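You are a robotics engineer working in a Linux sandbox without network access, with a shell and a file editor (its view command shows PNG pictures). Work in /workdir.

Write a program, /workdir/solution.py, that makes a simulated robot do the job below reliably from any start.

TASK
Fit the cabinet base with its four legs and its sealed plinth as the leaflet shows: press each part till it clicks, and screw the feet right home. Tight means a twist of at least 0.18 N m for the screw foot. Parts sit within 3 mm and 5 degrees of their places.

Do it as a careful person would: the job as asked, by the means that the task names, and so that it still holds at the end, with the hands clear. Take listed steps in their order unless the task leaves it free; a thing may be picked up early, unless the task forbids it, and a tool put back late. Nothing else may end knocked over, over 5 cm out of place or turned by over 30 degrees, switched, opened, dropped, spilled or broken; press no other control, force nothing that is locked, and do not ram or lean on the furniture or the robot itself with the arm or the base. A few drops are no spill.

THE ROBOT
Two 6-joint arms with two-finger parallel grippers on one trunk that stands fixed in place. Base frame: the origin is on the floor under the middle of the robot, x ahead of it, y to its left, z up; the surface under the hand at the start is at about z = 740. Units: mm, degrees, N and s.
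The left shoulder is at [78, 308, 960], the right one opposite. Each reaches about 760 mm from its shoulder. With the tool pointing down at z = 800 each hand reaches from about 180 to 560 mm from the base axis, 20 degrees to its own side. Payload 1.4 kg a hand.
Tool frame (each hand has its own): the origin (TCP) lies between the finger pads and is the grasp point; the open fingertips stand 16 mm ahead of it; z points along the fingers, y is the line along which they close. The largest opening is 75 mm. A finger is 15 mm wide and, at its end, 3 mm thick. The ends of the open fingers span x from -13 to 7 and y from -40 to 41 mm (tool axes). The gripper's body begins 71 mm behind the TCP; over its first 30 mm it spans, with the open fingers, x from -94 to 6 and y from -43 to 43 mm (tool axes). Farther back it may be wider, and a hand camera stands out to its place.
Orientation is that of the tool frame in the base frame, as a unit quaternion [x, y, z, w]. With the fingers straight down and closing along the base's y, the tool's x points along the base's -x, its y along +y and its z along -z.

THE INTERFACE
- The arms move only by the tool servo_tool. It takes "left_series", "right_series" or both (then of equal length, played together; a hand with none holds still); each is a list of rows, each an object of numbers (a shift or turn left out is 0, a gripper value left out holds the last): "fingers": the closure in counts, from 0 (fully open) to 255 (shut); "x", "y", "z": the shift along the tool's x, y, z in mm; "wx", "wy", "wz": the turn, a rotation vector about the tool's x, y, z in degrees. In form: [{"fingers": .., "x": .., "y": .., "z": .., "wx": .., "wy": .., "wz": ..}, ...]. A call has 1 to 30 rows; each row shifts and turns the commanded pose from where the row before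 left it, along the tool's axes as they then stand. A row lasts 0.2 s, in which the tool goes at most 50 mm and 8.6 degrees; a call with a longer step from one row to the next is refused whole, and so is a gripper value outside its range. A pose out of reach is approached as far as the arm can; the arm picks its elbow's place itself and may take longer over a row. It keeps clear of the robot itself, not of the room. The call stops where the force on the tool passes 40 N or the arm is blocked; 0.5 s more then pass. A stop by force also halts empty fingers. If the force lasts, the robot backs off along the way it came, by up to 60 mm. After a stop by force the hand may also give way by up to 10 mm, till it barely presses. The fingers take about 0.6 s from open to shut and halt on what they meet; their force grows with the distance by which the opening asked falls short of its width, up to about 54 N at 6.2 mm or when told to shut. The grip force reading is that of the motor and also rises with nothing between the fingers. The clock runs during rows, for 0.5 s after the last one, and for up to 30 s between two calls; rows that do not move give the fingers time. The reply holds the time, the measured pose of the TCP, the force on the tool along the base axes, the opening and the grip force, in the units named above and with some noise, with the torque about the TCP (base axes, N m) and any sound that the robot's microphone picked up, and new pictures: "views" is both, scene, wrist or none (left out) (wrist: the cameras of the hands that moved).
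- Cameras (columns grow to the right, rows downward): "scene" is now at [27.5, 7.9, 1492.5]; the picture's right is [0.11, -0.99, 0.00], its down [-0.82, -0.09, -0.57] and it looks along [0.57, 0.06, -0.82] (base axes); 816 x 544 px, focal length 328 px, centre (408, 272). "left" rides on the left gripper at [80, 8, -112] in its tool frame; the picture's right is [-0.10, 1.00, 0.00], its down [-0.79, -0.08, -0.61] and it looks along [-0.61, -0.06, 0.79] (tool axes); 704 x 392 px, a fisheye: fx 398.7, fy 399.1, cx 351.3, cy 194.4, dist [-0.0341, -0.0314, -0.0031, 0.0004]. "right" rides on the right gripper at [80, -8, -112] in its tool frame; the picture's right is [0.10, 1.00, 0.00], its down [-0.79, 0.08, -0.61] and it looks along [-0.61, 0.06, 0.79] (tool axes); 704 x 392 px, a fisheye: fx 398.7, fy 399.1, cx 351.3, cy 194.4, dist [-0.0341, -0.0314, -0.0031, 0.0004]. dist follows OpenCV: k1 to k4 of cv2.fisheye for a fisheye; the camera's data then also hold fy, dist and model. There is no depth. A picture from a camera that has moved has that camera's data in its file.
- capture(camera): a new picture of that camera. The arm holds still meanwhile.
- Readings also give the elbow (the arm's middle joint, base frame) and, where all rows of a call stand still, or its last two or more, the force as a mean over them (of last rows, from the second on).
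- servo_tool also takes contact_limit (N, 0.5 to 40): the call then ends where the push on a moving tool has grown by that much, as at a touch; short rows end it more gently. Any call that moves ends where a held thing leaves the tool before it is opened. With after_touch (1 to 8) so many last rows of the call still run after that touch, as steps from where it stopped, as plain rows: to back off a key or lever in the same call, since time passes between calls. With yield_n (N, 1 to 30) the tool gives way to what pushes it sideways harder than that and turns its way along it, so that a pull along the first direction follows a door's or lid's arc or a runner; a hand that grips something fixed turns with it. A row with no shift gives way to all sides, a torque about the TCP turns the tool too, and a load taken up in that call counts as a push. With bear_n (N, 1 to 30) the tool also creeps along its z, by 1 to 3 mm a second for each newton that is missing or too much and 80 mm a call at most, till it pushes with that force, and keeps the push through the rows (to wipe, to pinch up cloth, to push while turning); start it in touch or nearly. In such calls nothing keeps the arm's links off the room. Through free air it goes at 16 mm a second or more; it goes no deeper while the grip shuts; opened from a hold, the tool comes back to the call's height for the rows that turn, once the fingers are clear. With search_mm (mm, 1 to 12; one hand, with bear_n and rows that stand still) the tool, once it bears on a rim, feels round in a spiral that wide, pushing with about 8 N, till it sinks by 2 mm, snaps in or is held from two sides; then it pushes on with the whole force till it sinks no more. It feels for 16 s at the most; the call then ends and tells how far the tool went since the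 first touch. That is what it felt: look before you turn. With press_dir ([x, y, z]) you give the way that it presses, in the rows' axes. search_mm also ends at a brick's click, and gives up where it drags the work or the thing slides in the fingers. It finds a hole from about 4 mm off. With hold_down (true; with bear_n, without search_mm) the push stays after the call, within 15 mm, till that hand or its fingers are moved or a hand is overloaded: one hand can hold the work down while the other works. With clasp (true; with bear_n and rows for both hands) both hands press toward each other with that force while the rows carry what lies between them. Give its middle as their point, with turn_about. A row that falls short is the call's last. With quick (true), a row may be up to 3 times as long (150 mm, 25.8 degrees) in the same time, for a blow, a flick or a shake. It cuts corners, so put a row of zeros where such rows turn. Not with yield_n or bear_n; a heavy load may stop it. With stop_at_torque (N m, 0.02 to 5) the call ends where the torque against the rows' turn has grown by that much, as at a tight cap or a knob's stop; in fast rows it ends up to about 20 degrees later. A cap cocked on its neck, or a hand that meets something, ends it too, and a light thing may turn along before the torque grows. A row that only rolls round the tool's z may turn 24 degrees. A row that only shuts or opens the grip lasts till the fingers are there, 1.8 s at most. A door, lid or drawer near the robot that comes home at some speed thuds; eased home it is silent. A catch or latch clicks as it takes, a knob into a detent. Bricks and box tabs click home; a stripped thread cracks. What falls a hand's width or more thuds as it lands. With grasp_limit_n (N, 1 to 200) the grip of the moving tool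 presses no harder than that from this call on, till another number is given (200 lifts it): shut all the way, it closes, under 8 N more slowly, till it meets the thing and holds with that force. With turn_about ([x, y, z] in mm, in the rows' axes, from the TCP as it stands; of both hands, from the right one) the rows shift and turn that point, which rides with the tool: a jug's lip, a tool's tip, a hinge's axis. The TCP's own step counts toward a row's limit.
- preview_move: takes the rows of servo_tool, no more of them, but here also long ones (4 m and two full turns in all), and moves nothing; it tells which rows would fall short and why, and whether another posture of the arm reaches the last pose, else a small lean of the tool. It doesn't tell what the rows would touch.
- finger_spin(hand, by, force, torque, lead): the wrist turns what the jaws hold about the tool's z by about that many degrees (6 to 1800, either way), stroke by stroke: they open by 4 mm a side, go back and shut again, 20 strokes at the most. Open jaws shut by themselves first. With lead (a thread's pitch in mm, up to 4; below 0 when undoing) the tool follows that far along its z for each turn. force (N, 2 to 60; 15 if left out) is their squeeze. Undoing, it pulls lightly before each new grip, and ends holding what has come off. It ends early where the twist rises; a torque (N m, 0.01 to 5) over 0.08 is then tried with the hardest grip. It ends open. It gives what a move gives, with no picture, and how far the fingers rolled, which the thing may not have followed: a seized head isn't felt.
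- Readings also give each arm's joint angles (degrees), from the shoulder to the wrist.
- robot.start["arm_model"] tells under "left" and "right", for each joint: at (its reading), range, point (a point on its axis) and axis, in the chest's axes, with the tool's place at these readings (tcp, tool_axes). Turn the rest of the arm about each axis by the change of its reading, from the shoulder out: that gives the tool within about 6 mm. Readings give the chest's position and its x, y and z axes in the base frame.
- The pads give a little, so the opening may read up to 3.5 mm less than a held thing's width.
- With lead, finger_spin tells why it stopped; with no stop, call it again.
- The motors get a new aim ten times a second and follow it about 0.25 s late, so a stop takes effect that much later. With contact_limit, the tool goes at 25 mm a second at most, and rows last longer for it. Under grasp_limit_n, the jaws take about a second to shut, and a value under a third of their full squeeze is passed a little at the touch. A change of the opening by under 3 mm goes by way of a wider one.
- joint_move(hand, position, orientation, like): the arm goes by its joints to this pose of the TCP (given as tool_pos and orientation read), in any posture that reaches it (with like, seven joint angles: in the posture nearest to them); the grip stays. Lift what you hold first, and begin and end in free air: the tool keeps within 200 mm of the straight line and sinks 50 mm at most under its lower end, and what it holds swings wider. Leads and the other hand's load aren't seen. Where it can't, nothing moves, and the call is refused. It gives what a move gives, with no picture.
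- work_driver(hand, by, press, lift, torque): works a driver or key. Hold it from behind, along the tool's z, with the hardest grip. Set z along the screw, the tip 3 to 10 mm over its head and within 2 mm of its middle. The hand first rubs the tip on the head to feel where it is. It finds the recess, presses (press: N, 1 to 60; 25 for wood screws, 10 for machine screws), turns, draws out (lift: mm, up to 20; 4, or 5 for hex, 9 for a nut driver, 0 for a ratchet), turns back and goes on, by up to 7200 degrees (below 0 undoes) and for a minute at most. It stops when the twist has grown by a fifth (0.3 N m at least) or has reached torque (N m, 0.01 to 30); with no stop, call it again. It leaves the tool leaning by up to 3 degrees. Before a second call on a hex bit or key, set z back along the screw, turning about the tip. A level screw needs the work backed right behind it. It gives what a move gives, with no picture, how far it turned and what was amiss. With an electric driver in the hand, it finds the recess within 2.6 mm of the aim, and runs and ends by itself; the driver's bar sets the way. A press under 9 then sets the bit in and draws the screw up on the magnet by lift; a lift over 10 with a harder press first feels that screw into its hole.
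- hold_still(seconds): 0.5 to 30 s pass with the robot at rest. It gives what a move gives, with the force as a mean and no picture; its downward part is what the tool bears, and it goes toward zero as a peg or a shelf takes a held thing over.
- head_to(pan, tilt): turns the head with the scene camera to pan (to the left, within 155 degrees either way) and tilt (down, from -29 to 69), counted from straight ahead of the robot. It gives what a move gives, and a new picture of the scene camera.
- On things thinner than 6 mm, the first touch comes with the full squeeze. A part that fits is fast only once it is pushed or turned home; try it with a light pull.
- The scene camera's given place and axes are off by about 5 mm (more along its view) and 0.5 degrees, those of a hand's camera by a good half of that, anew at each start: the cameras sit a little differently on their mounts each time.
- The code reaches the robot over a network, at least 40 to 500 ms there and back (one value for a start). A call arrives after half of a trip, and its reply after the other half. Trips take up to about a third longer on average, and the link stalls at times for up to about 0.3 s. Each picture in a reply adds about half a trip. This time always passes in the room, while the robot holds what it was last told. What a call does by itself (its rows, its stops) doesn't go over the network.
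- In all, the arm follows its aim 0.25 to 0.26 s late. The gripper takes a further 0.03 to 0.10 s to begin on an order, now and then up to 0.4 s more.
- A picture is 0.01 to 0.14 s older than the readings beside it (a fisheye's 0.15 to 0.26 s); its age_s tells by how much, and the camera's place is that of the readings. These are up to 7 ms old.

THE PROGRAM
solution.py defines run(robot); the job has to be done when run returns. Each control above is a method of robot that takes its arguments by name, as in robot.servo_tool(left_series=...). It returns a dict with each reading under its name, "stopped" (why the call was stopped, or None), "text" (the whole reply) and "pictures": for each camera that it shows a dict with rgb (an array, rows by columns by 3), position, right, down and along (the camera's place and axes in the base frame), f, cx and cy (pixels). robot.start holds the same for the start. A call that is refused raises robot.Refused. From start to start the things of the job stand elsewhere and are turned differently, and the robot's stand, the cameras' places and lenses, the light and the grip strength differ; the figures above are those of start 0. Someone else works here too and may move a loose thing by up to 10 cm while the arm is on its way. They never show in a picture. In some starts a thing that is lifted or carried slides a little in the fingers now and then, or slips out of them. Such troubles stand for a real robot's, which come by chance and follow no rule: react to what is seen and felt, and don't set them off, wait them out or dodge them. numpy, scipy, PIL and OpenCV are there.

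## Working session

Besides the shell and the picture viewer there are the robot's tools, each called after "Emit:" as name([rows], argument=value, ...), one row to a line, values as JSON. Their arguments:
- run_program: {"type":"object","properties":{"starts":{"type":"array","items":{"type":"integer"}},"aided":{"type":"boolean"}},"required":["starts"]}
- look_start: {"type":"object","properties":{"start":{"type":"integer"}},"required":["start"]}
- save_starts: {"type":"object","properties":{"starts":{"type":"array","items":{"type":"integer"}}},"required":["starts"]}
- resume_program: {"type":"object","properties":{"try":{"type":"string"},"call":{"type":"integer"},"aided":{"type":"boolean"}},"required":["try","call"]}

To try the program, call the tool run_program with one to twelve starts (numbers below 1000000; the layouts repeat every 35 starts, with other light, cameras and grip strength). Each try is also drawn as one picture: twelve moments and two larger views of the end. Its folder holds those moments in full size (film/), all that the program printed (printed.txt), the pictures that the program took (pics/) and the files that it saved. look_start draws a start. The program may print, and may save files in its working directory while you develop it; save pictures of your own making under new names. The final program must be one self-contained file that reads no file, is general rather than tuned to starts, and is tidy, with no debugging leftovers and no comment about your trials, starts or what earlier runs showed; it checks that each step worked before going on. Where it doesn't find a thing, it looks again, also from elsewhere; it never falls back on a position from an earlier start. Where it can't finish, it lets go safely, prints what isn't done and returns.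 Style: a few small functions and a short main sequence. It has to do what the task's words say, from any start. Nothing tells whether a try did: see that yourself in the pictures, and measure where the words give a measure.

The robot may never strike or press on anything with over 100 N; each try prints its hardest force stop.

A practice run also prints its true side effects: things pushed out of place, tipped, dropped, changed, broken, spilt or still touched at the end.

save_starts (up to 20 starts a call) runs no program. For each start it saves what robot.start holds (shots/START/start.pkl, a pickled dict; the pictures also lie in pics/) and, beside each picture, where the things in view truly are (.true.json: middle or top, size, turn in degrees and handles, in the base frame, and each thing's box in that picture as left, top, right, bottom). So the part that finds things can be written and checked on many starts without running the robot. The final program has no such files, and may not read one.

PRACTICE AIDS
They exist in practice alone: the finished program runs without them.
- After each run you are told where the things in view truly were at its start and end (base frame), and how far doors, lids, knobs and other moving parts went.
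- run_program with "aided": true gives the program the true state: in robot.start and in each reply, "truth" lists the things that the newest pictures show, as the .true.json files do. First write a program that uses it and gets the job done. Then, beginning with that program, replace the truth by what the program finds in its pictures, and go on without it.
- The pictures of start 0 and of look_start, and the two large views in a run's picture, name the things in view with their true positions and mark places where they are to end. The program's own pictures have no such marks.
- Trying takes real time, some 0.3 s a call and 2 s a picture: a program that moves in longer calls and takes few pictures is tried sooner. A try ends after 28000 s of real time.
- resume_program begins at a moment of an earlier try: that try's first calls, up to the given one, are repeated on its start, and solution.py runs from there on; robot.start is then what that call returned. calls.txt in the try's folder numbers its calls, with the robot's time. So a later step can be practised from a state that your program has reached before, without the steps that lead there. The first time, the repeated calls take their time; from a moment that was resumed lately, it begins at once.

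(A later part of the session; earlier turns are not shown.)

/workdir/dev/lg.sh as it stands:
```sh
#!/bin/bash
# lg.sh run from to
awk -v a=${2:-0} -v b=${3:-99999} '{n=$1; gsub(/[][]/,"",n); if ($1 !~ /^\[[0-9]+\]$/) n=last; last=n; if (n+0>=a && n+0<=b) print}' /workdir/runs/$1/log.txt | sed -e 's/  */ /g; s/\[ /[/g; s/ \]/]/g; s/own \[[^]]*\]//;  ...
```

```bash
cd /workdir; cat src/j_*.py src/k_*.py dev/x.py dev/rec.py dev/mk.sh
```

```text
# ---------------------------------------------------------------- screwing a foot home

LEAD = 5.0    # mm a turn
TIGHT = 0.45  # N m as read beyond the wrist's friction, which leaves a margin over the 0.18 asked for


def spin(arm, T, grip, angle, step, lead=0.0):
    """As much as can be reached of the path that turns a grip clockwise about a pose's axis."""
    path = []
    for turned in np.linspace(0, angle, int(abs(angle) / step) + 2)[1:]:
        q = arm.joints_for(T @ twist([0, 0, -turned, 0, 0, -turned * lead / 360]) @ grip, 1)
        if q is None:
            break
        path.append(q)
    return path


def thread_takes(bench, arm, seat):
    """Gives the held foot a first turn and tries it with a light pull."""
    foot, clicks = shift(-1 * Z) @ arm.tool @ arm.grip, arm.clicks
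    arm.follow(spin(arm, foot, inv(arm.grip), 40, 6, LEAD), load=arm.lead_for(arm.q, PINCH, -3 * Z))
    state(bench, arm, seat, 'turned')  #DBG
    arm.relax()
    started = inv(bench.panel.T) @ arm.tool @ arm.grip
    arm.move(shift(5 * Z) @ arm.tool, 2, load=0)
    if arm.clicks < clicks:   # the pull has drawn the tube out of its socket's catch
        if not press_home(bench, arm, started, arm.clicks):
            min(bench.all(TUBE), key=lambda tube: apart(tube.T, foot)).home = False
        return True
    sight(bench, arm)
    state(bench, arm, seat, 'pulled')  #DBG
    return offset(bench, arm, seat)[2] < DEPTH[FOOT] - 0.5


def longest_stroke(bench, foot):
    """The arm and the grip (in the seat's frame) that can turn a foot furthest, and how far."""
    strokes, home = [], bench.panel.T @ foot.seat
    for arm, grip in product(bench.arms, grips_at(13 * Z, 51, range(-15, 61, 15))):
        tools = [turn(-Z * angle) @ grip.T for angle in range(0, 360, 10)]
        free = [awkwardness(bench, arm, home @ tool, 70, [foot], 30) < 70 for tool in tools]
        strokes += [(arm, tool, 10 * (2 * free + [False])[k:].index(False) - 10 - grip.cost) for k, tool in enumerate(tools)]
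    arm, tool, angle = max(strokes, key=lambda stroke: stroke[2])
    if angle < 20:
        raise Setback("there is no room to turn a foot")
    return arm, tool, angle


def wind(arm, path, free):
    """Turns the gripped foot along a path of single degrees, briskly while it is known to run free
    and then feeling its way; gives the angle turned and whether the foot bears the twist."""
    turned, twists = 0, []
    while turned < len(path) - 1:
        rise = twists[-1] - np.clip(min(twists), 0.03, 0.15) if twists else 1
        if twists and rise > TIGHT:
            return turned, True
        goal = min(max(free, turned + (1 if rise > 0.3 else 4 if rise > 0.08 else 12)), len(path) - 1)
        stopped = arm.follow(path[goal:turned:-8][::-1], load=arm.lead_for(path[goal], PINCH, -2 * Z), stop_at_torque=0.6)
        if stopped:
            goal = int(np.argmin(norm(np.array(path) - arm.q, axis=1)))
        turned, free = max(goal, turned + 1), 0
        twists.append(arm.torque[2])
        print('    wind', turned, arm.torque[2], (arm.aim - arm.q)[5].round(1), arm.force)  #DBG
    return turned, False


def screw_home(bench, foot):
    """Screws a started foot in, stroke by stroke, until it is down and tight."""
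    arm, tool, stroke = longest_stroke(bench, foot)
    print('stroke', arm.side, stroke, tilt(tool))  #DBG
    park(bench, bench.other(arm))
    travel(bench, arm, arm.reach(shift((DEPTH[FOOT] + 28) * Z) @ bench.panel.T @ foot.seat @ tool), 70)
    for _ in range(int(2000 / stroke) + 2):
        height = inspect(bench, arm, foot)[5] + 1
        start = shift(height * Z) @ bench.panel.T @ foot.seat
        arm.settle(start @ tool)
        arm.set_fingers(0)
        turned, tight = wind(arm, [arm.q] + spin(arm, start, tool, stroke, 1, LEAD), int((height - 2) * 360 / LEAD))
        arm.relax()
        arm.set_fingers(70)
        if tight:
            withdraw(arm)
            foot.home = inspect(bench, arm, foot)[5] < 2.5
            if foot.home:
                return
        else:
            arm.follow(spin(arm, start @ twist([0, 0, -turned, 0, 0, -turned * LEAD / 360]), tool, -turned, 8))
    raise Setback("a foot does not get tight")


# ---------------------------------------------------------------- the job

def set_up(bench):
    """Finds the panel, calibrates on it and notes what the hands have to keep off."""
    bench.things, bench.scene_error = bench.all(STAND), np.eye(4)
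    for arm in bench.arms:
        park(bench, arm)
    scene = bench.scene()
    seen = find_panel(scene)
    if seen is None:
        bench.robot.head_to(pan=CHANCE.uniform(-15, 15), tilt=CHANCE.uniform(50, 65))
        raise Setback("the base panel is not to be seen")
    bench.panel = Thing(PANEL, seen, np.eye(4))
    bench.things.append(bench.panel)
    calibrate(bench, scene)
    scene = overview(bench)
    seen = find_panel(scene)
    if seen is None or apart(seen, bench.panel.T) > 8:
        raise Setback("the base panel has been moved")
    find_furnishings(bench, scene)


def choose(bench, shape):
    """Shares the loose parts of a kind out among their seats; gives the next part and its seat,
    each with the ways to hold the part there."""
    things = [thing for thing in bench.all(shape) if thing.seat is None]
    seats = [seat for seat in SEATS[shape] if not any(thing.seat is seat for thing in bench.all(shape))]
    if not things:
        raise Setback(f"no {shape.name} is to be seen")
    now = [ways_to_hold(bench, thing, thing.T) for thing in things]
    then = [ways_to_hold(bench, things[0], bench.panel.T @ seat, DEPTH[shape] + 25) for seat in seats]
    costs = np.array([[min(cheapest(first, second)[0], 300) for second in then] for first in now])
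    order = min(permutations(range(len(seats)), len(things)), key=lambda order: costs[range(len(things)), order].sum())
    pairs = [(i, k) for i, k in enumerate(order) if now[i] and then[k]]
    print('choose', shape.name, costs.round().tolist(), [len(w) for w in now], [len(w) for w in then], order)  #DBG
    if not pairs:
        raise Setback(f"a {shape.name} or its place cannot be reached")
    i, k = min(pairs, key=lambda pair: len(then[pair[1]]))
    return things[i], now[i], seats[k], then[k]


def put_in(bench, shape):
    """Brings a loose part into a seat; gives the arm that holds it there, and how the part is to sit."""
    for _ in range(6):
        thing, now, seat, then = choose(bench, shape)
        hold = cheapest(now, then)[1]
        if hold:
            break
        regrip(bench, thing, now, then)
    else:
        raise Setback(f"no grip was found for a {shape.name}")
    (arm, grip), thing.T = hold, now[hold][1]
    print('plan', shape.name, arm.side, seat[:2, 3], 'pitch', round(180 - tilt(grip.T)), grip.T[:3, 3], grip.width)  #DBG
    pick_up(bench, arm, thing, grip)
    arm.clicks, place = 0, hover(bench, arm, seat)
    thing.seat = seat
    enter(bench, arm, place)
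    return arm, place


def take_again(bench, thing):
    """Grips a part that stands in its seat without being home; gives the arm, and how the part is to sit."""
    ways = ways_to_hold(bench, thing, bench.panel.T @ thing.seat)
    if not ways:
        raise Setback(f"the {thing.shape.name} cannot be reached")
    arm, grip = min(ways, key=lambda hold: ways[hold][0])
    symmetry = inv(bench.panel.T @ thing.seat) @ ways[arm, grip][1]
    approach(bench, arm, thing.T @ symmetry @ grip.T)
    off = inspect(bench, arm, thing) * [0, 0, thing.shape is CLIP, 0, 0, 1]
    thing.T = bench.panel.T @ thing.seat @ twist(off) @ symmetry
    take_hold(bench, arm, thing, grip)
    arm.clicks = 0
    arm.move(shift(off[3:]) @ bench.panel.T @ thing.seat @ symmetry @ grip.T, 3, load=0)
    return arm, thing.seat @ symmetry


def fit_next(bench, shape):
    """Gets one more part of a kind home."""
    thing = next((thing for thing in bench.all(shape) if thing.seat is not None and not thing.home), None)
    if shape is FOOT:
        if thing is None:
            arm, _ = put_in(bench, shape)
            thing = arm.held
            let_go(arm)
        return screw_home(bench, thing)
    arm, place = take_again(bench, thing) if thing else put_in(bench, shape)
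    thing, clicked = arm.held, press_home(bench, arm, place, 0)
    let_go(arm)
    if clicked and arm.clicks > 0:
        thing.T = bench.panel.T @ thing.seat
    else:
        off = inspect(bench, arm, thing)
        if off[5] > 2.5 or shape is CLIP and abs(off[2]) > 1.3:
            raise Setback(f"a {shape.name} is not quite home")
    thing.home = True


def put_aside(bench, arm):
    """Sets the held thing down wherever there is room."""
    hold = arm, Grip(inv(arm.grip), arm.width, 0)
    for T in resting_places(bench, arm.held):
        ways = ways_to_hold(bench, arm.held, T, 50, [hold])
        if ways and ways[hold][0] < 50:
            return set_down(bench, arm, ways[hold][1])
    raise Setback(f"there is no room to put the {arm.held.shape.name} down")


def free_hands(bench):
    """Puts down what the hands still hold, and parks them."""
    for arm in sorted(bench.arms, key=lambda arm: arm.held is not None):
        arm.send([])
        if arm.held and abs(arm.width - arm.span) < 5:
            arm.relax()
            withdraw(arm)
            put_aside(bench, arm)
        elif arm.held or arm.tool[2, 3] < TABLE + 140:
            if arm.held and arm.held.seat is None:
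                bench.lose(arm.held)
            let_go(arm)
        park(bench, arm)


def unfinished(bench):
    return [shape for shape, seats in SEATS.items() if sum(thing.home for thing in bench.all(shape)) < len(seats)]


def work(bench):
    """Goes on with the job from where it stands."""
    if not bench.all(TRAY):
        set_up(bench)
    free_hands(bench)
    while unfinished(bench):
        shape = unfinished(bench)[0]
        if not shape.rings:   # long parts show better now that the small ones have been cleared away
            bench.things = [thing for thing in bench.things if thing.shape is not shape or thing.seat is not None]
        take_stock(bench)
        checkpoint(bench)  #DBG
        fit_next(bench, shape)


def run(robot):
    bench = Bench(robot)
    bench = resume(robot, bench)  #DBG
    for _ in range(MAXSET):
        try:
            work(bench)
            break
        except (Setback, robot.Refused) as setback:
            print("Setback:", setback)
            print(traceback.format_exc().count('File'), [f.name for f in traceback.extract_tb(setback.__traceback__)])  #DBG
    for _ in range(3):
        with suppress(Setback, robot.Refused):
            free_hands(bench)
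            break
    left = ", ".join(shape.name for shape in unfinished(bench))
    print(f"Not done: {left}" if left else "The legs and the plinth are fitted.")
def tr(shape,near):
    return [(t['centre'],t['yaw'],t['tilt']) for t in TRUTH['t'] or [] if t['name']=={'sealing strip':'plinth seal'}.get(shape.name,shape.name) and norm(np.array(t['centre'])-near)<50],[(t['centre'][:2],t['yaw']) for t in TRUTH['t'] or [] if 'panel' in t['name']]
def state(b,a,seat,tag=''):
    goal=b.panel.T@seat; P=inv(goal)@a.tool@a.grip; o=offset(b,a,seat); print('   ',tag,o,'rot',untwist(P)[:3],'F',a.force,tr(a.held.shape,goal[:3,3])[0] if tag in('poised','pulled') else '')
def checkpoint(b):
    b.arms[0].send([]); dump(b); print('== t',_LOG[-1][2]['t'],'cpu',round(time.process_time()),'home',sum(t.home for t in b.things))
    if _LOG[-1][2]['t']>TMAX or sum(t.home for t in b.things)>=NMAX: raise KeyError('stop')
def resume(robot,b): return restore(robot,STATE) if 'STATE' in globals() else b
MAXSET=8; TMAX=2600; NMAX=99
_run=run
@harness
def run(robot):
    if 'STATE' in globals(): restore(robot,STATE)
    _run(robot)
# ---- development harness
import pickle, sys, time, traceback
np.set_printoptions(precision=1,suppress=True,linewidth=200)
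_LOG=[]; _VIEWS=[]; _OUT=open('log.txt','w'); _print=print
def print(*a): _print(f'[{_N[0]}]',*a,file=_OUT,flush=True)
_N=[0]; TRUTH={}
class Rec:
    def __init__(s,r): s._r=r; s.start=r.start; s.Refused=r.Refused; TRUTH['t']=r.start.get('truth')
    def __getattr__(s,n):
        def f(**k):
            r=getattr(s._r,n)(**k); _N[0]+=1
            if r.get('truth'): TRUTH['t']=r['truth']
            _LOG.append((n,k,{a:b for a,b in r.items() if a!='pictures'}))
            ex=[l for l in r['text'].split('\n') if not l.startswith(('t:','left_','right_','chest','head','taken','stops so far','left joints','right joints'))]
            if ex or r['stopped']: print('   >>',ex,r['stopped'])
            return r
        return f
_look=Arm.look
def _l(s,*a,**k):
    v=_look(s,*a,**k); _VIEWS.append(dict(n=_N[0],side=s.side,T=v.T,q=v.q,tool=v.tool,w=s.width,truth=TRUTH['t'])); v.n=_N[0]; return v
Arm.look=_l
def show(name,view,items,size=420,gamma=.6,pad=1.3,screens=()):
    px=[view.project(seen_edges(view,s,T,screens if k else ())[:,:3]) for k,(s,T) in enumerate(items)]
    a=np.vstack([p for p,(s,T) in zip(px,items) if s is not PANEL or len(items)==1])
    if not len(a): a=np.array([[0,0],[700,390.]])
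    c=(a.min(0)+a.max(0))/2; r=max(10,(a.max(0)-a.min(0)).max()/2*pad); k=size/2/r*(-1 if view.lens is not None else 1)
    M=np.array([[k,0,size/2-k*c[0]],[0,k,size/2-k*c[1]]])
    im=(view.rgb[...,::-1]/255)**gamma*255; im[view.free<.5,0]+=25
    im=np.ascontiguousarray(np.clip(cv2.warpAffine(np.float32(im),M,(size,size),flags=cv2.INTER_CUBIC),0,255).astype(np.uint8))
    for p,col in zip(px,[(0,0,255),(0,255,0),(255,255,0),(0,255,255)]*9):
        for u in p@M[:,:2].T+M[:,2]: cv2.circle(im,tuple(int(x*8) for x in u),7,col,-1,cv2.LINE_AA,3)
    cv2.imwrite(f'd{_N[0]:04d}_{name}.jpg',im)
def dump(bench,name='state'):
    pickle.dump(dict(n=_N[0],things=[(t.shape.name,t.T,(t.seat,t.home)) for t in bench.things],scene_error=bench.scene_error,extra=dict(table=bench.table,bare=bench.bare),
        arms=[{**{k:getattr(a,k) for k in('errors','mount','aim','lean','play','grip')},'held':bench.things.index(a.held) if a.held in bench.things else None} for a in bench.arms]),open(f'{name}{_N[0]:04d}.pkl','wb'))
def restore(robot,S):
    from numpy import array
    robot.start.setdefault('arm_model',S['arm_model']); robot.start['pictures']={h:dict(rgb=np.zeros((9,9,3)),f=1,cx=0,cy=0,position=[0,0,0],along=[0,0,1.],down=[0,1.,0]) for h in('left','right')}
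    b=Bench(robot); sh={s.name:s for s in globals().values() if isinstance(s,Shape)}
    b.things=[mkthing(sh[n],T,f) for n,T,f in S['things']]; b.panel=[t for t in b.things if t.shape is PANEL][0]; b.scene_error=S['scene_error']; b.__dict__.update(S.get('extra',{}))
    for a,d in zip(b.arms,S['arms']):
        a.__dict__.update(d); a.held=None if d['held'] is None else b.things[d['held']]
    _N[0]=S['n']; return b
def harness(main):
    def run(robot):
        t0=time.time(); c0=time.process_time()
        try: main(Rec(robot))
        except Exception: print(traceback.format_exc()); _print('EXC',traceback.format_exc()[-300:])
        print('real',time.time()-t0,'cpu',time.process_time()-c0,'pics',len(_VIEWS))
        pickle.dump((_LOG,_VIEWS),open('log.pkl','wb'))
    return run
def true_things(truth):
    sh={s.name:s for s in (SOCKET,TUBE,FOOT,CLIP,BOARD)}; out=[]
    for t in truth:
        if t['name'] in sh:
            T=shift(t['centre'])@turn(Z*t['yaw'])@shift({'plinth clip':-8.5*Y,'plinth board':5*Y}.get(t['name'],0*Y)); out.append(Thing(sh[t['name']],T))
    return out
def mkthing(s,T,f):
    if not isinstance(f,tuple): f=(np.eye(4) if s is PANEL else None,False)
    return Thing(s,T,f[0] if f[0] is None or s is PANEL else min(SEATS[s],key=lambda x:apart(x,f[0])),f[1])
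#!/bin/bash
# mk.sh main.py [state.pkl]
cd /workdir; cat src/*.py dev/rec.py dev/x.py > solution.py
if [ -n "$2" ]; then python3 -c "
import pickle,base64
S=pickle.load(open('$2','rb')); S['arm_model']=pickle.load(open('shots/0/start.pkl','rb'))['arm_model']
print('import base64; STATE=pickle.loads(base64.b64decode(%r))'%base64.b64encode(pickle.dumps(S)))" >> solution.py; fi
cat $1 >> solution.py; python3 -m py_compile solution.py
```

```bash
cd /workdir; cat src/g_*.py
```

```text
# ---------------------------------------------------------------- finding the large things

def best_boxes(plan, height, length, width, count):
    """The poses of the level rectangles of a plan view that stand out most from all round them."""
    plan, long, wide, best = cv2.pyrDown(np.float32(plan)), round(length / CELL / 2), round(width / CELL / 2), []
    for angle in np.arange(0, 180, 1.5):
        warp = cv2.getRotationMatrix2D((225, 106), angle, 1) + [[0, 0, 25], [0, 0, 144]]
        turned = cv2.warpAffine(plan, warp, (500, 500), borderMode=cv2.BORDER_REPLICATE)
        sides, ends = cv2.blur(turned, (long, 3)), cv2.blur(turned, (3, wide))
        score = (cv2.blur(turned, (long, wide | 1))
                 - np.maximum(*(np.roll(sides, way * (wide // 2 + 3), 0) for way in (-1, 1))) * 0.8
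                 - sum(np.roll(ends, way * (long // 2 + 2), 1) for way in (-1, 1)) * 0.1)
        for _ in range(count):
            _, top, _, at = cv2.minMaxLoc(score)
            best.append((-top, angle, plan_points(2 * cv2.invertAffineTransform(warp) @ [*at, 1], height)))
            cv2.circle(score, at, 35, -1, -1)
    poses = []
    for _, angle, centre in sorted(best, key=lambda box: box[0]):
        if all(norm(centre - T[:3, 3]) > width + 30 for T in poses):
            poses.append(shift(centre) @ turn(Z * (90 - angle)))
    return poses[:count]


def opened(mask, size):
    return cv2.morphologyEx(np.uint8(mask), cv2.MORPH_OPEN, np.ones((size, size)))


def grey_map(bench, view):
    """How much each pixel has the colour of the grey parts (0 to 1)."""
    warmth, brightness = view.tones(bench.bare)
    return (np.clip((-0.04 - warmth) / 0.05, 0, 1) * (warmth > -0.35) * (brightness < 0.95)).astype(np.float32)


def overview(bench):
    """A scene picture of the table's top alone, with the arms out of the way."""
    for arm in bench.arms:
        park(bench, arm)
    scene = bench.scene()
    warmth, brightness = scene.tones(bench.panel.at + disc(100, 4) * [2, 7, 0])
    plain = plan_view(scene, np.float32((abs(cv2.blur(warmth, (3, 3))) < 0.04) & (brightness > 0.6)), TABLE) > 0.5
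    cells = patches(opened(plan_view(scene, warmth, TABLE) > 0, 5) | opened(plain, 9), 5000)
    points = [plan_points(patch, TABLE) for patch in cells]
    points = np.vstack([patch for patch in points if norm(patch.mean(0) - bench.panel.at) < 650])
    (x0, y0, _), (x1, y1, _) = np.percentile(points, (0.2, 99.5), axis=0)
    bench.table = np.array([(x0, y0, TABLE), (x0, y1, TABLE), (x1, y1, TABLE), (x1, y0, TABLE)])
    scene.free *= cv2.fillConvexPoly(0 * scene.free, np.int32(scene.project(bench.table)), 1)
    bare = plan_points(CELLS, TABLE)[::5, ::5][plain[::5, ::5]]
    bench.bare = bare[scene.sees(bare)]
    return scene


def find_furnishings(bench, scene):
    """Finds the two trays and the leaflet, which the hands have to keep off."""
    warmth, brightness = scene.tones(bench.bare)
    from_panel = PANEL.distance(carry(inv(bench.panel.T), plan_points(CELLS, TABLE)))
    brown = np.clip((warmth - 0.02) / 0.06, 0, 1) + 0.6 * grey_map(bench, scene) * scene.free
    trays = best_boxes(plan_view(scene, brown, TABLE + 25) * (from_panel < 260), TABLE + 25, 320, 160, 2)
    bench.things += [Thing(TRAY, fit([scene], TRAY, T, (0.1, 0.1, 3, 9, 9, 0.1), (4, 3, 2)).T) for T in trays]
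    paper = plan_view(scene, scene.free * (warmth < -0.08) * (brightness > 1), TABLE) * (from_panel > 25)
    for cells in patches(cv2.blur(paper, (7, 7)) > 0.45, 3000):
        points = plan_points(cells, TABLE)
        a, b = (points[np.argmin(points @ [1, side, 0])] for side in (-0.6, 0.6))
        if norm(a - b) > 300:
            bench.things.append(Thing(LEAFLET, aligned((a + b) / 2, Z, np.cross(a - b, Z))))


def find_long(bench, scene, shape):
    """Where the scene picture has the board, by its pale top edge, or the grey strip."""
    warmth, brightness = scene.tones(bench.bare)
    if shape is STRIP:
        feature, height, size = grey_map(bench, scene) * (brightness > 0.35), 8, (324, 20)
    else:
        feature, height, size = np.clip(brightness - 6 * warmth - 1, 0, 0.7) * (brightness > 1), 96, (320, 16)
    feature = np.where(scene.free, feature, feature.max())
    T = best_boxes(plan_view(scene, feature, TABLE + height), TABLE + height, *size, 1)[0]
    return T @ shift(-46 * Z * (shape is BOARD))


# ---------------------------------------------------------------- finding the parts

WANTED = {SOCKET: 4, TUBE: 4, CLIP: 2, FOOT: 4, BOARD: 1, STRIP: 1}
SPINS = [turn(Z * angle) for angle in range(0, 360, 15)]
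LEANS = [turn(Z * 137.5 * k) @ turn(Y * np.degrees(np.arccos(1 - k / 40))) for k in range(81)]


def dark_map(bench, view):
    return grey_map(bench, view) * np.clip((0.85 - view.tones(bench.bare)[1]) / 0.2, 0, 1)


def cream_map(bench, view):
    """The pixels of narrow pale things, as the clips are."""
    warmth, brightness = view.tones(bench.bare)
    size = int(18 * view.focal[0] / (view.T[2, 3] - TABLE))
    around = cv2.morphologyEx(brightness, cv2.MORPH_OPEN, np.ones((size, size)))
    return cv2.dilate(np.float32((warmth < -0.01) & (brightness > np.maximum(around + 0.3, 1.05))), None)


LEGS = [SOCKET, TUBE, FOOT]
COLOURS = {SOCKET: dark_map, TUBE: dark_map, FOOT: dark_map, CLIP: cream_map}


def spots(bench, views, colour, least, unseen=0.3):
    """The places where the pictures show a colour that no known thing explains, the clearest first.
    What no picture shows counts as having the colour to some degree."""
    cells = plan_points(CELLS[::3, ::3], TABLE + 28)
    on_table = ((cells > bench.table[0]) & (cells < bench.table[2] - 40))[..., :2].all(2)
    handy = np.clip((950 - np.min([norm(cells - arm.base, axis=2) for arm in bench.arms], 0)) / 330, 0, 1)
    handy *= on_table & (bench.clearance(np.dstack([cells, 0 * handy])[:, :, None], bench.all(TRAY)) > 5)
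    screens = [thing for thing in bench.things if thing.shape not in (TRAY, colour is dark_map and PANEL)]
    total, weight = 0.01 * unseen, 0.01
    for view in views:
        pixels, eye = view.project(cells), view.T[:3, 3]
        clear = on_table & view.sees(cells) & (unit(eye - cells)[..., 2] > 0.5)
        clear[clear] = unscreened(eye, view.on_level(pixels[clear], TABLE), screens)
        total, weight = total + clear * sample(colour(bench, view), pixels), weight + clear
    plan, found = cv2.blur(handy * total / weight, (5, 5)), []
    while plan.max() > least:
        at = cv2.minMaxLoc(plan)[3]
        found.append(cells[at[::-1]])
        cv2.circle(plan, at, 8, 0, -1)
    return found


def look_over(bench, arm, points):
    """Hand pictures in which each of the points shows from near by, from two directions."""
    points, screens = np.reshape(points, (-1, 3)), bench.all(BOARD, LEAFLET, STAND, TUBE)
    postures = [q for point in points for q in vantages(bench, arm, point, (210, 270, 340))]
    if not postures:
        return []
    blank, sights, merits, views = arm.look(), [], [], []
    blank.free = cv2.erode(blank.free, np.ones((75, 75)))
    for q in postures:
        blank.T = arm.camera_at(q)
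        sight = blank.T[:3, 3] - points
        clear = np.mean([unscreened(blank.T[:3, 3], points - down * Z, screens) for down in (0, 22)], 0) ** 2
        sights.append(unit(sight))
        merits.append(clear * blank.sees(points) * np.clip((420 - norm(sight, axis=1)) / 200, 0, CHANCE.uniform(0.7, 1)))
    sights, merits, wanted = np.array(sights), np.array(merits), np.full(len(points), 1.4)
    while (merits @ wanted).any():
        k = np.argmax(merits @ wanted / (150 + norm(postures - arm.q, axis=1)))
        try:
            travel(bench, arm, postures[k], OPEN)
            views.append(arm.look())
            wanted = np.maximum(wanted - np.maximum(merits[k], 0.4) * (merits[k] > 0), 0)
            merits[((sights * sights[k]).sum(2) > np.cos(np.radians(28))) & (merits[k] > 0)] = 0
        except Setback:
            merits[k] = 0
    print('looked', arm.side, len(points), len(postures), len(views), wanted)  #DBG
    park(bench, arm)
    return views


def views_of(views, point, screens, count):
    """The views that show the surroundings of a point best."""
    def merit(view):
        around, eye = point + disc(20, 10), view.T[:3, 3]
        return np.mean(view.sees(around) & unscreened(eye, around, screens)) ** 2 / norm(eye - point)

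    return [view for view in sorted(views, key=merit)[-count:] if merit(view) > 1 / 700]


def standing(shape, T, point):
    """The pose with these axes that rests on the level of a point."""
    return pose(T[:3, :3], point - (shape.points @ T[2, :3]).min() * Z)


def tint(bench, views, colour, screens):
    """Gives each view a map: 1 where it shows a colour, -1 where not, 0 where a known part is in the way."""
    for view in views:
        rest = copy(view)
        rest.free = view.free.copy()
        for thing in screens:
            if thing.shape in WANTED:
                rest.hide(carry(thing.T, thing.shape.points), 1)
        view.colour = (2 * colour(bench, view) - 1) * rest.free


def coverage(view, points, moves):
    """For each move of a solid's points: how much more of its outline is filled with the colour than not."""
    bins = np.int32(view.project(points) * norm(points.mean(0) - view.T[:3, 3]) / view.focal[0] / 4) @ [1, 1000]
    points = points[np.unique(bins, return_index=True)[1]]
    return sample(view.colour, view.project(points @ moves[:, :3, :3].swapaxes(1, 2) + moves[:, None, :3, 3])).sum(1)


def guesses(views, shape, stances, moves, screens, count=1):
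    """The likeliest poses of a shape, by colour and by edges, among some stances with small moves."""
    grid = CHANCE.uniform(shape.points.min(0), shape.points.max(0), (15000, 3))
    bulk, found = grid[shape.distance(grid) < 0], []
    for T in stances:
        filled = sum(coverage(view, carry(T, bulk), moves) for view in views) / 100
        best = moves[np.argsort(-filled)[:40]]
        found += [(score + filled.max(), T) for score, T in likeliest(views, shape, T, best, 3, count, screens)]
    return [T for _, T in sorted(found, key=lambda guess: guess[0])[-5:]]


def borne_out(views, shape, poses, screens):
    """The best fit of some poses to several views, and its support, which allows for the views
    being a little out of register."""
    best, lean = (0, None), 12 if shape in LEGS else 0.5
    for T in poses:
        T = fit(views, shape, T, (lean, lean, 12, 8, 8, lean + 1), (9, 6, 5, 4, 3)[not shape.rings:], screens).T
        supports = [fit([view], shape, T, (1, 1, 1, 1, 1, 1), (4, 2), screens).support for view in views]
        seen, whole = ([len(seen_edges(view, shape, T, some)) for view in views] for some in (screens, ()))
        support = np.dot(supports, seen) / max(sum(seen), 0.7 * sum(whole), 180)
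        best = (support, Thing(shape, T)) if support > best[0] else best
    return best


def identify(bench, views, point, shapes, stances):
    """The support for the part that the nearest views show at a point, and that part."""
    screens = bench.around(Thing(TUBE, shift(point)))
    tall = [thing for thing in screens if thing.shape not in (TRAY, PANEL)]
    views, found = views_of(views, point, screens, 3), [(0, None)]
    identify.views = views  #DBG
    moves = np.array([shift(step + up * Z) for step in disc(32, 4) for up in range(0, 25, 6)])
    tint(bench, views, COLOURS[shapes[0]], screens)
    for shape in shapes * (len(views) > 1):
        poses = [standing(shape, stance, np.r_[point[:2], TABLE]) for stance in stances]
        found.append(borne_out(views, shape, guesses(views, shape, poses, moves, tall), screens))
    return max(found, key=lambda item: item[0])


def ends_of(thing):
    return [carry(thing.T, (x, 0, thing.shape.top + 22)) for x in (-150, 150)]


def refine_long(bench, views, thing):
    """Fits the board or the strip to near views of its ends; forgets it where they do not show it."""
    bench.things.remove(thing)
    views = list({view: 0 for end in ends_of(thing) for view in views_of(views, end, bench.things, 2)})
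    moves = [twist([0, 0, *move]) for move in product((-2, -1, 0, 1, 2), range(-44, 45, 4), range(-12, 13, 3), (0,))]
    moves = thing.T @ moves @ inv(thing.T)
    if len(views) > 1:
        if thing.shape is STRIP:
            tint(bench, views, grey_map, bench.things)
            poses = guesses(views, STRIP, [thing.T], moves, bench.things, 5)
        else:
            poses = [T for way in SPINS[::12] for _, T in likeliest(views, BOARD, thing.T @ way, moves, 3, 3)]
        support, found = borne_out(views, thing.shape, poses, bench.things)
        print('long', thing.shape.name, round(support, 2), found and untwist(found.T)); refine_long.views = views  #DBG
        bench.things += [found] * int(support > 0.3)


def sunk(bench, thing):
    """How far a thing seems to lie in the table or, with what is too wide for the holes, in a tray."""
    points = thing.shape.points
    wide = carry(thing.T, points[norm(points[:, :2], axis=1) > 17])
    depths = [-TRAY.distance(carry(inv(tray.T), wide)).min() for tray in bench.all(TRAY) if tilt(thing.T) < 10]
    return max(0, TABLE - carry(thing.T, points)[:, 2].min() - 0.5, *(depth - tilt(thing.T) / 2.5 for depth in depths))


def lacking(bench, shape):
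    return WANTED[shape] - sum(thing.shape is shape for thing in bench.things)


def name_parts(bench, scene, views, points, enough):
    """Adds the small parts that the views show near these points, the upright and clear ones first."""
    for kinds, stances, least in (LEGS, SPINS[:1], 0.62), ([CLIP], SPINS, 0.55), (LEGS, SPINS[:1], 0.58), (LEGS, LEANS, enough):
        def vacant(point, room):
            return all(norm(thing.at - point) > room for thing in bench.things if thing.shape.rings)

        shapes = [shape for shape in kinds if lacking(bench, shape)]
        places = [point for point in (shapes and spots(bench, [scene, *views], COLOURS[shapes[0]], 0.33))
                  if vacant(point, 38) and norm(points - point, axis=1).min() < 55]
        found = [identify(bench, views, point, shapes, stances)
                 for point in places[:4 + sum(lacking(bench, shape) for shape in shapes)]]
        for support, thing in sorted(found, key=lambda item: -item[0]):
            if thing: print('part', thing.shape.name, round(support, 2), thing.at, round(tilt(thing.T)), support > least)  #DBG
            if support > least and lacking(bench, thing.shape) and vacant(thing.at, 25):
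                bench.things.append(Thing(thing.shape, shift(sunk(bench, thing) * Z) @ thing.T))


def survey(bench):
    """Looks for the parts whose places are not known, in likely places first and then in hidden ones."""
    scene, views = overview(bench), []
    for least, unseen, enough in (0.55, 0.3, 0.57), (0.36, 0.3, 0.47), (0.33, 1, 0.42):
        long = [Thing(shape, find_long(bench, scene, shape)) for shape in (BOARD, STRIP) if lacking(bench, shape)]
        bench.things += long
        points = [end for thing in long for end in ends_of(thing)]
        for colour in {colour: 0 for shape, colour in COLOURS.items() if lacking(bench, shape)}:
            points += spots(bench, [scene], colour, least, unseen)
        for arm in bench.arms:
            views += look_over(bench, arm, [point for point in points if point[1] * arm.outward > 0])
        for thing in long:
            refine_long(bench, views, thing)
        if points:
            name_parts(bench, scene, views, np.array(points), enough)


def take_stock(bench):
    """Checks that the panel and the loose parts are where they were, and finds those that are not."""
    scene = bench.scene()
    seen = find_panel(scene)
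    if seen is not None and norm(carry(seen, HOLES) - carry(bench.panel.T, HOLES), axis=1).max() > 12:
        print('panel moved', untwist(inv(bench.panel.T) @ seen))  #DBG
        bench.move_panel(level(seen, TABLE + 18))
    for thing in bench.all(*COLOURS):
        points = carry(thing.T, 0.7 * thing.shape.points)
        shown = sample(COLOURS[thing.shape](bench, scene), scene.project(points)).mean()
        if thing.seat is None and scene.sees(points).all() and shown < 0.2:
            if unscreened(scene.T[:3, 3], points, bench.around(thing)).mean() > 0.6:
                print('gone', thing.shape.name, thing.at, shown)  #DBG
                bench.lose(thing)
    if any(lacking(bench, shape) for shape in WANTED):
        survey(bench)
```

```bash
cd /workdir; dev/lg.sh 025_start9 60 | tail -40; cat runs/025_start9/printed.txt; tail -5 runs/025_start9/calls.txt | cut -c1-200; ls runs/025_start9 | head -30; free -m
```

```text
[99] part leg socket 0.5 [611.8 -233.3 759.7] 23 False
[99] part leg tube 0.49 [334.6 181. 788.3] 4 False
[99] part leg tube 0.47 [413.1 179.2 784.1] 1 False
[99] part leg socket 0.42 [545.7 470.8 758.7] 14 False
[99] part leg tube 0.22 [495.6 666.1 775.6] 3 False
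[99] part leg tube 0.21 [498.9 667.3 777.8] 2 False
[99] part leg tube 0.2 [512.1 694.7 785.9] 7 False
[99] part leg tube 0.2 [523.6 699.6 777.5] 3 False
[99] part leg socket 0.7 [611.9 -233.4 761.6] 32 True
[99] part leg tube 0.48 [413.2 179.1 784.1] 1 False
[99] part leg socket 0.47 [548.1 471.5 760.2] 33 False
[99] part leg tube 0.4 [334.4 181.8 788.3] 4 False
[99] part leg tube 0.23 [489.3 680.2 766.9] 71 False
[99] part leg tube 0.22 [525.7 713.9 765.] 70 False
[99] part leg tube 0.21 [490.1 665.3 769.1] 99 False
[99] part leg tube 0.2 [545.6 703.7 773.] 103 False
[122] looked left 19 614 11 [0. 0. 0. 0. 0. 0. 0. 0. 0. 0. 0. 0.2 0.2 0. 0. 0. 0. 0.2 1.]
[123] part leg tube 0.53 [412.7 180.1 788.1] 4 False
[123] part leg socket 0.48 [545.5 470.7 759.8] 18 False
[123] part leg tube 0.36 [334.1 182.1 786.2] 3 False
[123] part leg tube 0.24 [512.4 665.9 775.2] 6 False
[123] part leg tube 0.24 [476. 679.6 779.3] 4 False
[123] part leg socket 0.21 [429.6 666.8 761.8] 6 False
[123] part leg tube 0.19 [551.9 699.8 781.6] 5 False
[123] part leg tube 0.53 [412.7 180.1 788.1] 4 False
[123] part leg socket 0.48 [545.5 470.7 759.8] 18 False
[123] part leg tube 0.36 [334.1 182.1 786.2] 3 False
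[123] part leg tube 0.24 [506.8 665.9 775.1] 5 False
[123] part leg tube 0.24 [476. 679.6 779.3] 4 False
[123] part leg tube 0.19 [411.6 671. 775.9] 2 False
[123] part leg tube 0.19 [551.9 699.8 781.6] 5 False
[123] part leg tube 0.71 [414.2 177.7 788.3] 1 True
[123] part leg socket 0.65 [547.7 471.4 759.9] 28 True
[123] part leg tube 0.36 [334.1 182.1 786.2] 3 False
[123] part leg tube 0.28 [539.5 705.5 771.5] 104 False
[123] part leg tube 0.22 [483.9 680.1 770.7] 120 False
[123] part leg tube 0.22 [546.8 704. 771.6] 80 False
[123] part leg tube 0.22 [440.2 678.3 775.4] 58 False
[167] looked left 49 1455 21 [0. 0. 0. 0. 0. 0. 0. 0. 0. 0. 0. 0. 0. 0. 0. 0. 0. 0. 0. 0. 0. 0. 0. 0. 0. 0. 0. 0. 0. 0. 0. 0. 0.9 0. 0.5 0. 1.4 0. 0. 0.2 0.2 1. 0.6 0.6 1
[215] looked right 47 765 23 [0. 0. 0. 0. 0. 0. 0. 0. 0. 0. 0.1 0. 0. 0. 0. 0. 1. 1.4 1.4 0. 1.4 0.6 0.6 1.4 0. 1. 1.4 1.4 0. 1.4 0.6 1.4 0.6 0.4 1. 1.4 1.4 1.4 1. 0. 0. 
212 547.3 s servo_tool
213 547.6 s capture
214 551.1 s servo_tool
215 551.4 s capture
216 556.1 s servo_tool
calls.txt
film
film.png
log.txt
pics
printed.txt
solution.py
               total        used        free      shared  buff/cache   available
Mem:            3984         359        3577          13         275        3625
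Swap:              0           0           0
```

```bash
cd /workdir; dev/lg.sh 025_start9 0 99 | head -24; cat src/f_*.py; ls runs/025_start9/pics | wc -l; ls runs/025_start9/pics | head -5; ls -la --time-style=full-iso runs/025_start9/ | head -12;  for k in 1 2 3 5 7 8 11 14 16 19 22; do tail -1 runs/025_start$k/log.txt; done
```

```text
[48] calib [1.1 1.1 1.8 1.4 2.3 1. 1.1 0.7 1. 0.7 1.2 1. 1.2 1.1 2. 1.2 2.5 0.6 1.8 1.3] [0. 0. -85.8 428.2 -47.1 758.]
[78] looked left 17 735 12 [0. 0. 0. 0. 0. 0. 0. 0. 0. 0. 0. 0. 0. 0. 0. 0.6 0.]
[98] looked right 9 421 9 [0. 0. 0. 0. 0. 0. 0. 0. 0.]
[99] long plinth board 0.72 [0.2 0.4 176.5 495.2 -483. 792.3]
[99] long sealing strip 0.65 [-0.1 -0.4 -59.7 518.9 461.7 749.8]
[99] part screw foot 0.87 [480.8 -358.6 762.1] 2 True
[99] part screw foot 0.86 [676.1 -386.2 759.3] 1 True
[99] part screw foot 0.86 [495.2 261.2 762.3] 1 True
[99] part leg tube 0.82 [395.1 -279.7 786.2] 1 True
[99] part screw foot 0.81 [710.6 185. 758.1] 0 True
[99] part leg tube 0.78 [314.9 -286. 786.5] 0 True
[99] part leg socket 0.67 [283.4 -219.5 759.4] 27 True
[99] part leg socket 0.65 [330.3 331.4 759.5] 2 True
[99] part leg socket 0.5 [611.8 -233.3 759.7] 23 False
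[99] part leg tube 0.47 [413.1 179.2 784.1] 1 False
[99] part leg socket 0.42 [545.7 470.8 758.7] 14 False
[99] part leg tube 0.4 [334.4 181.8 788.3] 4 False
[99] part leg tube 0.22 [495.6 666.1 775.6] 3 False
[99] part leg tube 0.21 [498.9 667.3 777.8] 2 False
[99] part leg tube 0.2 [512.1 694.7 785.9] 7 False
[99] part leg tube 0.2 [523.6 699.6 777.5] 3 False
[99] part plinth clip 0.83 [387. -350.2 773.4] 0 True
[99] part plinth clip 0.77 [566.8 208.1 773.2] 0 True
[99] part leg socket 0.5 [611.8 -233.3 759.7] 23 False
# ---------------------------------------------------------------- calibration on the panel

CELL = 2.0   # mm a pixel of a plan view
CELLS = np.dstack(np.meshgrid(np.arange(1800 / CELL), np.arange(850 / CELL)))


def plan_points(cells, height):
    cells = np.asarray(cells, float)
    return np.stack([100 + CELL * cells[..., 1], CELL * cells[..., 0] - 900, 0 * cells[..., 0] + height], -1)


def plan_view(view, image, height):
    """An image of the scene as a map of the level plane at this height."""
    return sample(image, view.project(plan_points(CELLS, height)))


def patches(mask, least):
    """The pixels of each connected patch of a mask, the largest first."""
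    count, labels, stats, _ = cv2.connectedComponentsWithStats(np.uint8(mask))
    order = sorted(range(1, count), key=lambda k: -stats[k, 4])
    return [np.argwhere(labels == k)[:, ::-1] for k in order if stats[k, 4] >= least]


def box_around(cells, height):
    """The pose (x along its length), length and width of the least rectangle round a patch."""
    a, b, c, _ = plan_points(cv2.boxPoints(cv2.minAreaRect(np.float32(cells))), height)
    short, long = sorted((a - b, c - b), key=norm)
    return aligned((a + c) / 2, Z, np.cross(Z, long)), norm(long), norm(short)


def find_panel(view):
    """The panel's pose in a scene picture, found by its blue stripe."""
    red, _, blue = np.moveaxis(plan_view(view, view.rgb, TABLE + 18), 2, 0)
    fits = []
    for cells in patches((blue > 1.5 * red) & (blue > 80), 250):
        T, length, width = box_around(cells, TABLE + 18)
        for angle in (0, 180) if length < 330 and width < 35 else ():
            guess = slide(view, PANEL, T @ turn(Z * angle) @ shift(-124 * Y), 6 + (310 - min(length, 300)) / 4, 1.5)[1]
            fits.append(fit([view], PANEL, guess, (0.6, 0.6, 5, 20, 20, 10), (6, 4, 3, 2)))
    best = max(fits, key=lambda found: found.support, default=None)
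    return best.T if best and best.support > 0.4 else None


def calibration_views(bench, arm):
    """Pictures of the panel from postures that differ as much as they can."""
    options = [q for q in vantages(bench, arm, bench.panel.at, (310, 370, 440), 45) if arm.tool_at(q)[2, 3] > 900]
    if len(options) < 10:
        raise Setback("the panel is out of reach")
    chosen = [options[len(options) // 2]]
    while len(chosen) < 10:
        chosen.append(max(options, key=lambda q: norm((q - chosen) * [1, 1, 1, 1, 1, 0.5], axis=1).min()))
    views = []
    for q in sorted(chosen, key=lambda q: q[5]):
        travel(bench, arm, q, OPEN)
        views.append(arm.look())
    park(bench, arm)
    return views


def find_fingers(arm, views):
    """Corrects the camera's mount by where the open fingers appear."""
    marks = []
    for side in (-1, 1):
        for a, b, out, step in [((6, 2.9, 13), (6, 6.8, -9), Y, 1.5), ((6, 10.85, -20), (6, 20.1, -42), Y, 3),
                                ((-8.5, 0, 13), (-34.5, 0, -25), -Y, 3), ((6, 0.3, 15.2), (6, 1.8, 15.2), Z, 0.3)]:
            mirror, gap = np.array([1, side, 1]), Y * OPEN / 2
            marks.append(line_edge((a + gap) * mirror, (b + gap) * mirror, out * mirror, step, 1))
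    fingers = Shape("fingers", boxes=[(-7, 6, -40, 40, -50, 16)], marks=np.vstack(marks))
    mean = copy(views[0])
    mean.rgb, mean.free, mean.T = np.mean([view.rgb for view in views], 0), np.ones_like(mean.free), arm.mount
    found = fit([mean], fingers, slide(mean, fingers, np.eye(4), 24, 2)[1], (0.2, 0.2, 0.2, 3, 3, 3),
                (12, 8, 5, 3, 2, 2), prior=np.eye(4))
    if found.support < 0.5:
        raise Setback(f"the {arm.side} camera does not show the fingers")
    arm.mount = inv(found.T) @ arm.mount


def adjust(bench, sightings):
    """Fits both arms' errors and the panel's place to the sightings (arm, view, fit) of the panel."""
    spread = np.r_[0.7, 6, 6, np.tile(np.r_[0.5, 0.7, 1.2, 3, 3, 3, 0.01, 0.1, 0.15, 0.25, 0.3, 0.3,
                                            0.5, 0.8, 0.01, 7, 5, 4, [0.3] * 3, [0.5] * 3], 2)]
    start, x = bench.panel.T, np.r_[0, 0, 0, np.ravel([arm.errors for arm in bench.arms])]
    scatter = np.diag([0.1, 0.1, 0.1, 0.5, 0.5, 0.5]) ** 2
    scales = [np.linalg.cholesky(inv(2 * inv(found.information) + scatter)).T for _, _, found in sightings]

    def misses(x):
        bench.panel.T = start @ twist([0, 0, x[0], x[1], x[2], 0])
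        bench.arms[0].errors, bench.arms[1].errors = x[3:].reshape(2, 4, 6)
        return np.array([scale @ untwist(inv(arm.camera_at(view.q) @ inv(view.T) @ found.T) @ bench.panel.T)
                         for scale, (arm, view, found) in zip(scales, sightings)])

    for tolerance in (100, 20, 6, 4, 4):
        miss = misses(x)
        slope = np.array([(misses(x + step) - miss).ravel() / 0.01 for step in 0.01 * np.eye(len(x))])
        weight = np.repeat(1 / (1 + (norm(miss, axis=1) / tolerance) ** 2), 6)
        x = x - solve(slope * weight @ slope.T + np.diag(spread ** -2.0),
                      slope @ (weight * miss.ravel()) + x / spread ** 2)
    return norm(misses(x), axis=1)


def calibrate(bench, scene):
    """Calibrates both arms, their cameras and the scene camera on the panel."""
    seen, sightings, wide = bench.panel.T, [], (8, 8, 8, 40, 40, 40)
    bench.panel.T = level(seen, TABLE + 18)
    for arm in bench.arms:
        views = calibration_views(bench, arm)
        find_fingers(arm, views)
        for view in views:
            arm.register(view, OPEN)
            guesses = [slide(view, PANEL, seen @ turn(Z * angle), 72, 4)[1] for angle in (-5, 0, 5)]
            fits = [fit([view], PANEL, guess, wide, (20, 14, 10, 6, 3, 2)) for guess in guesses]
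            sightings.append((arm, view, max(fits, key=lambda found: found.support)))
    adjust(bench, [sighting for sighting in sightings if sighting[2].support > 0.55])
    sightings = [(arm, arm.register(view, OPEN), fit([view], PANEL, bench.panel.T, wide)) for arm, view, _ in sightings]
    misses = adjust(bench, sightings)
    print('calib', misses, untwist(bench.panel.T))  #DBG
    if np.median(misses.reshape(2, -1), 1).max() > 5:
        raise Setback("the arms could not be calibrated on the panel")
    bench.scene_error = inv(scene.T) @ bench.panel.T @ inv(seen) @ scene.T


216
000_left.json
000_left.png
000_right.json
000_right.png
000_scene.json
total 1684
drwxr-xr-x  4 agent agent    4096 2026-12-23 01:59:35.587871517 +0000 .
drwxr-xr-x 56 agent agent    4096 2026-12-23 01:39:06.835826607 +0000 ..
-rw-r--r--  1 agent agent    4501 1970-01-01 00:00:00.000000000 +0000 calls.txt
drwxr-xr-x  2 agent agent    4096 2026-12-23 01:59:35.371871509 +0000 film
-rw-r--r--  1 agent agent 1593300 1970-01-01 00:00:00.000000000 +0000 film.png
-rw-r--r--  1 agent agent    3918 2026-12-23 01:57:01.355865880 +0000 log.txt
drwxr-xr-x  2 agent agent   12288 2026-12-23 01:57:00.039865832 +0000 pics
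-rw-r--r--  1 agent agent       0 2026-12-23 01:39:06.230861041 +0000 printed.txt
-rw-r--r--  1 agent agent   93186 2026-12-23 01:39:05.898648881 +0000 solution.py
[360] real 1533.8590750694275 cpu 120.13113971599999 pics 137
[670] real 2571.5527803897858 cpu 130.301083405 pics 114
[417] real 1695.9704756736755 cpu 177.285658909 pics 108
[496] real 1671.8774373531342 cpu 150.198522225 pics 149
[419] real 1673.8646149635315 cpu 118.140195182 pics 110
[409] real 1649.8590347766876 cpu 130.79653509200003 pics 104
[578] real 2106.844066619873 cpu 174.192928461 pics 179
[440] real 1753.421282529831 cpu 144.419918699 pics 114
[441] real 1588.9403958320618 cpu 95.407831906 pics 118
[531] real 1894.402625799179 cpu 183.020287773 pics 162
[422] real 1678.0768601894379 cpu 152.36069691400002 pics 105
```

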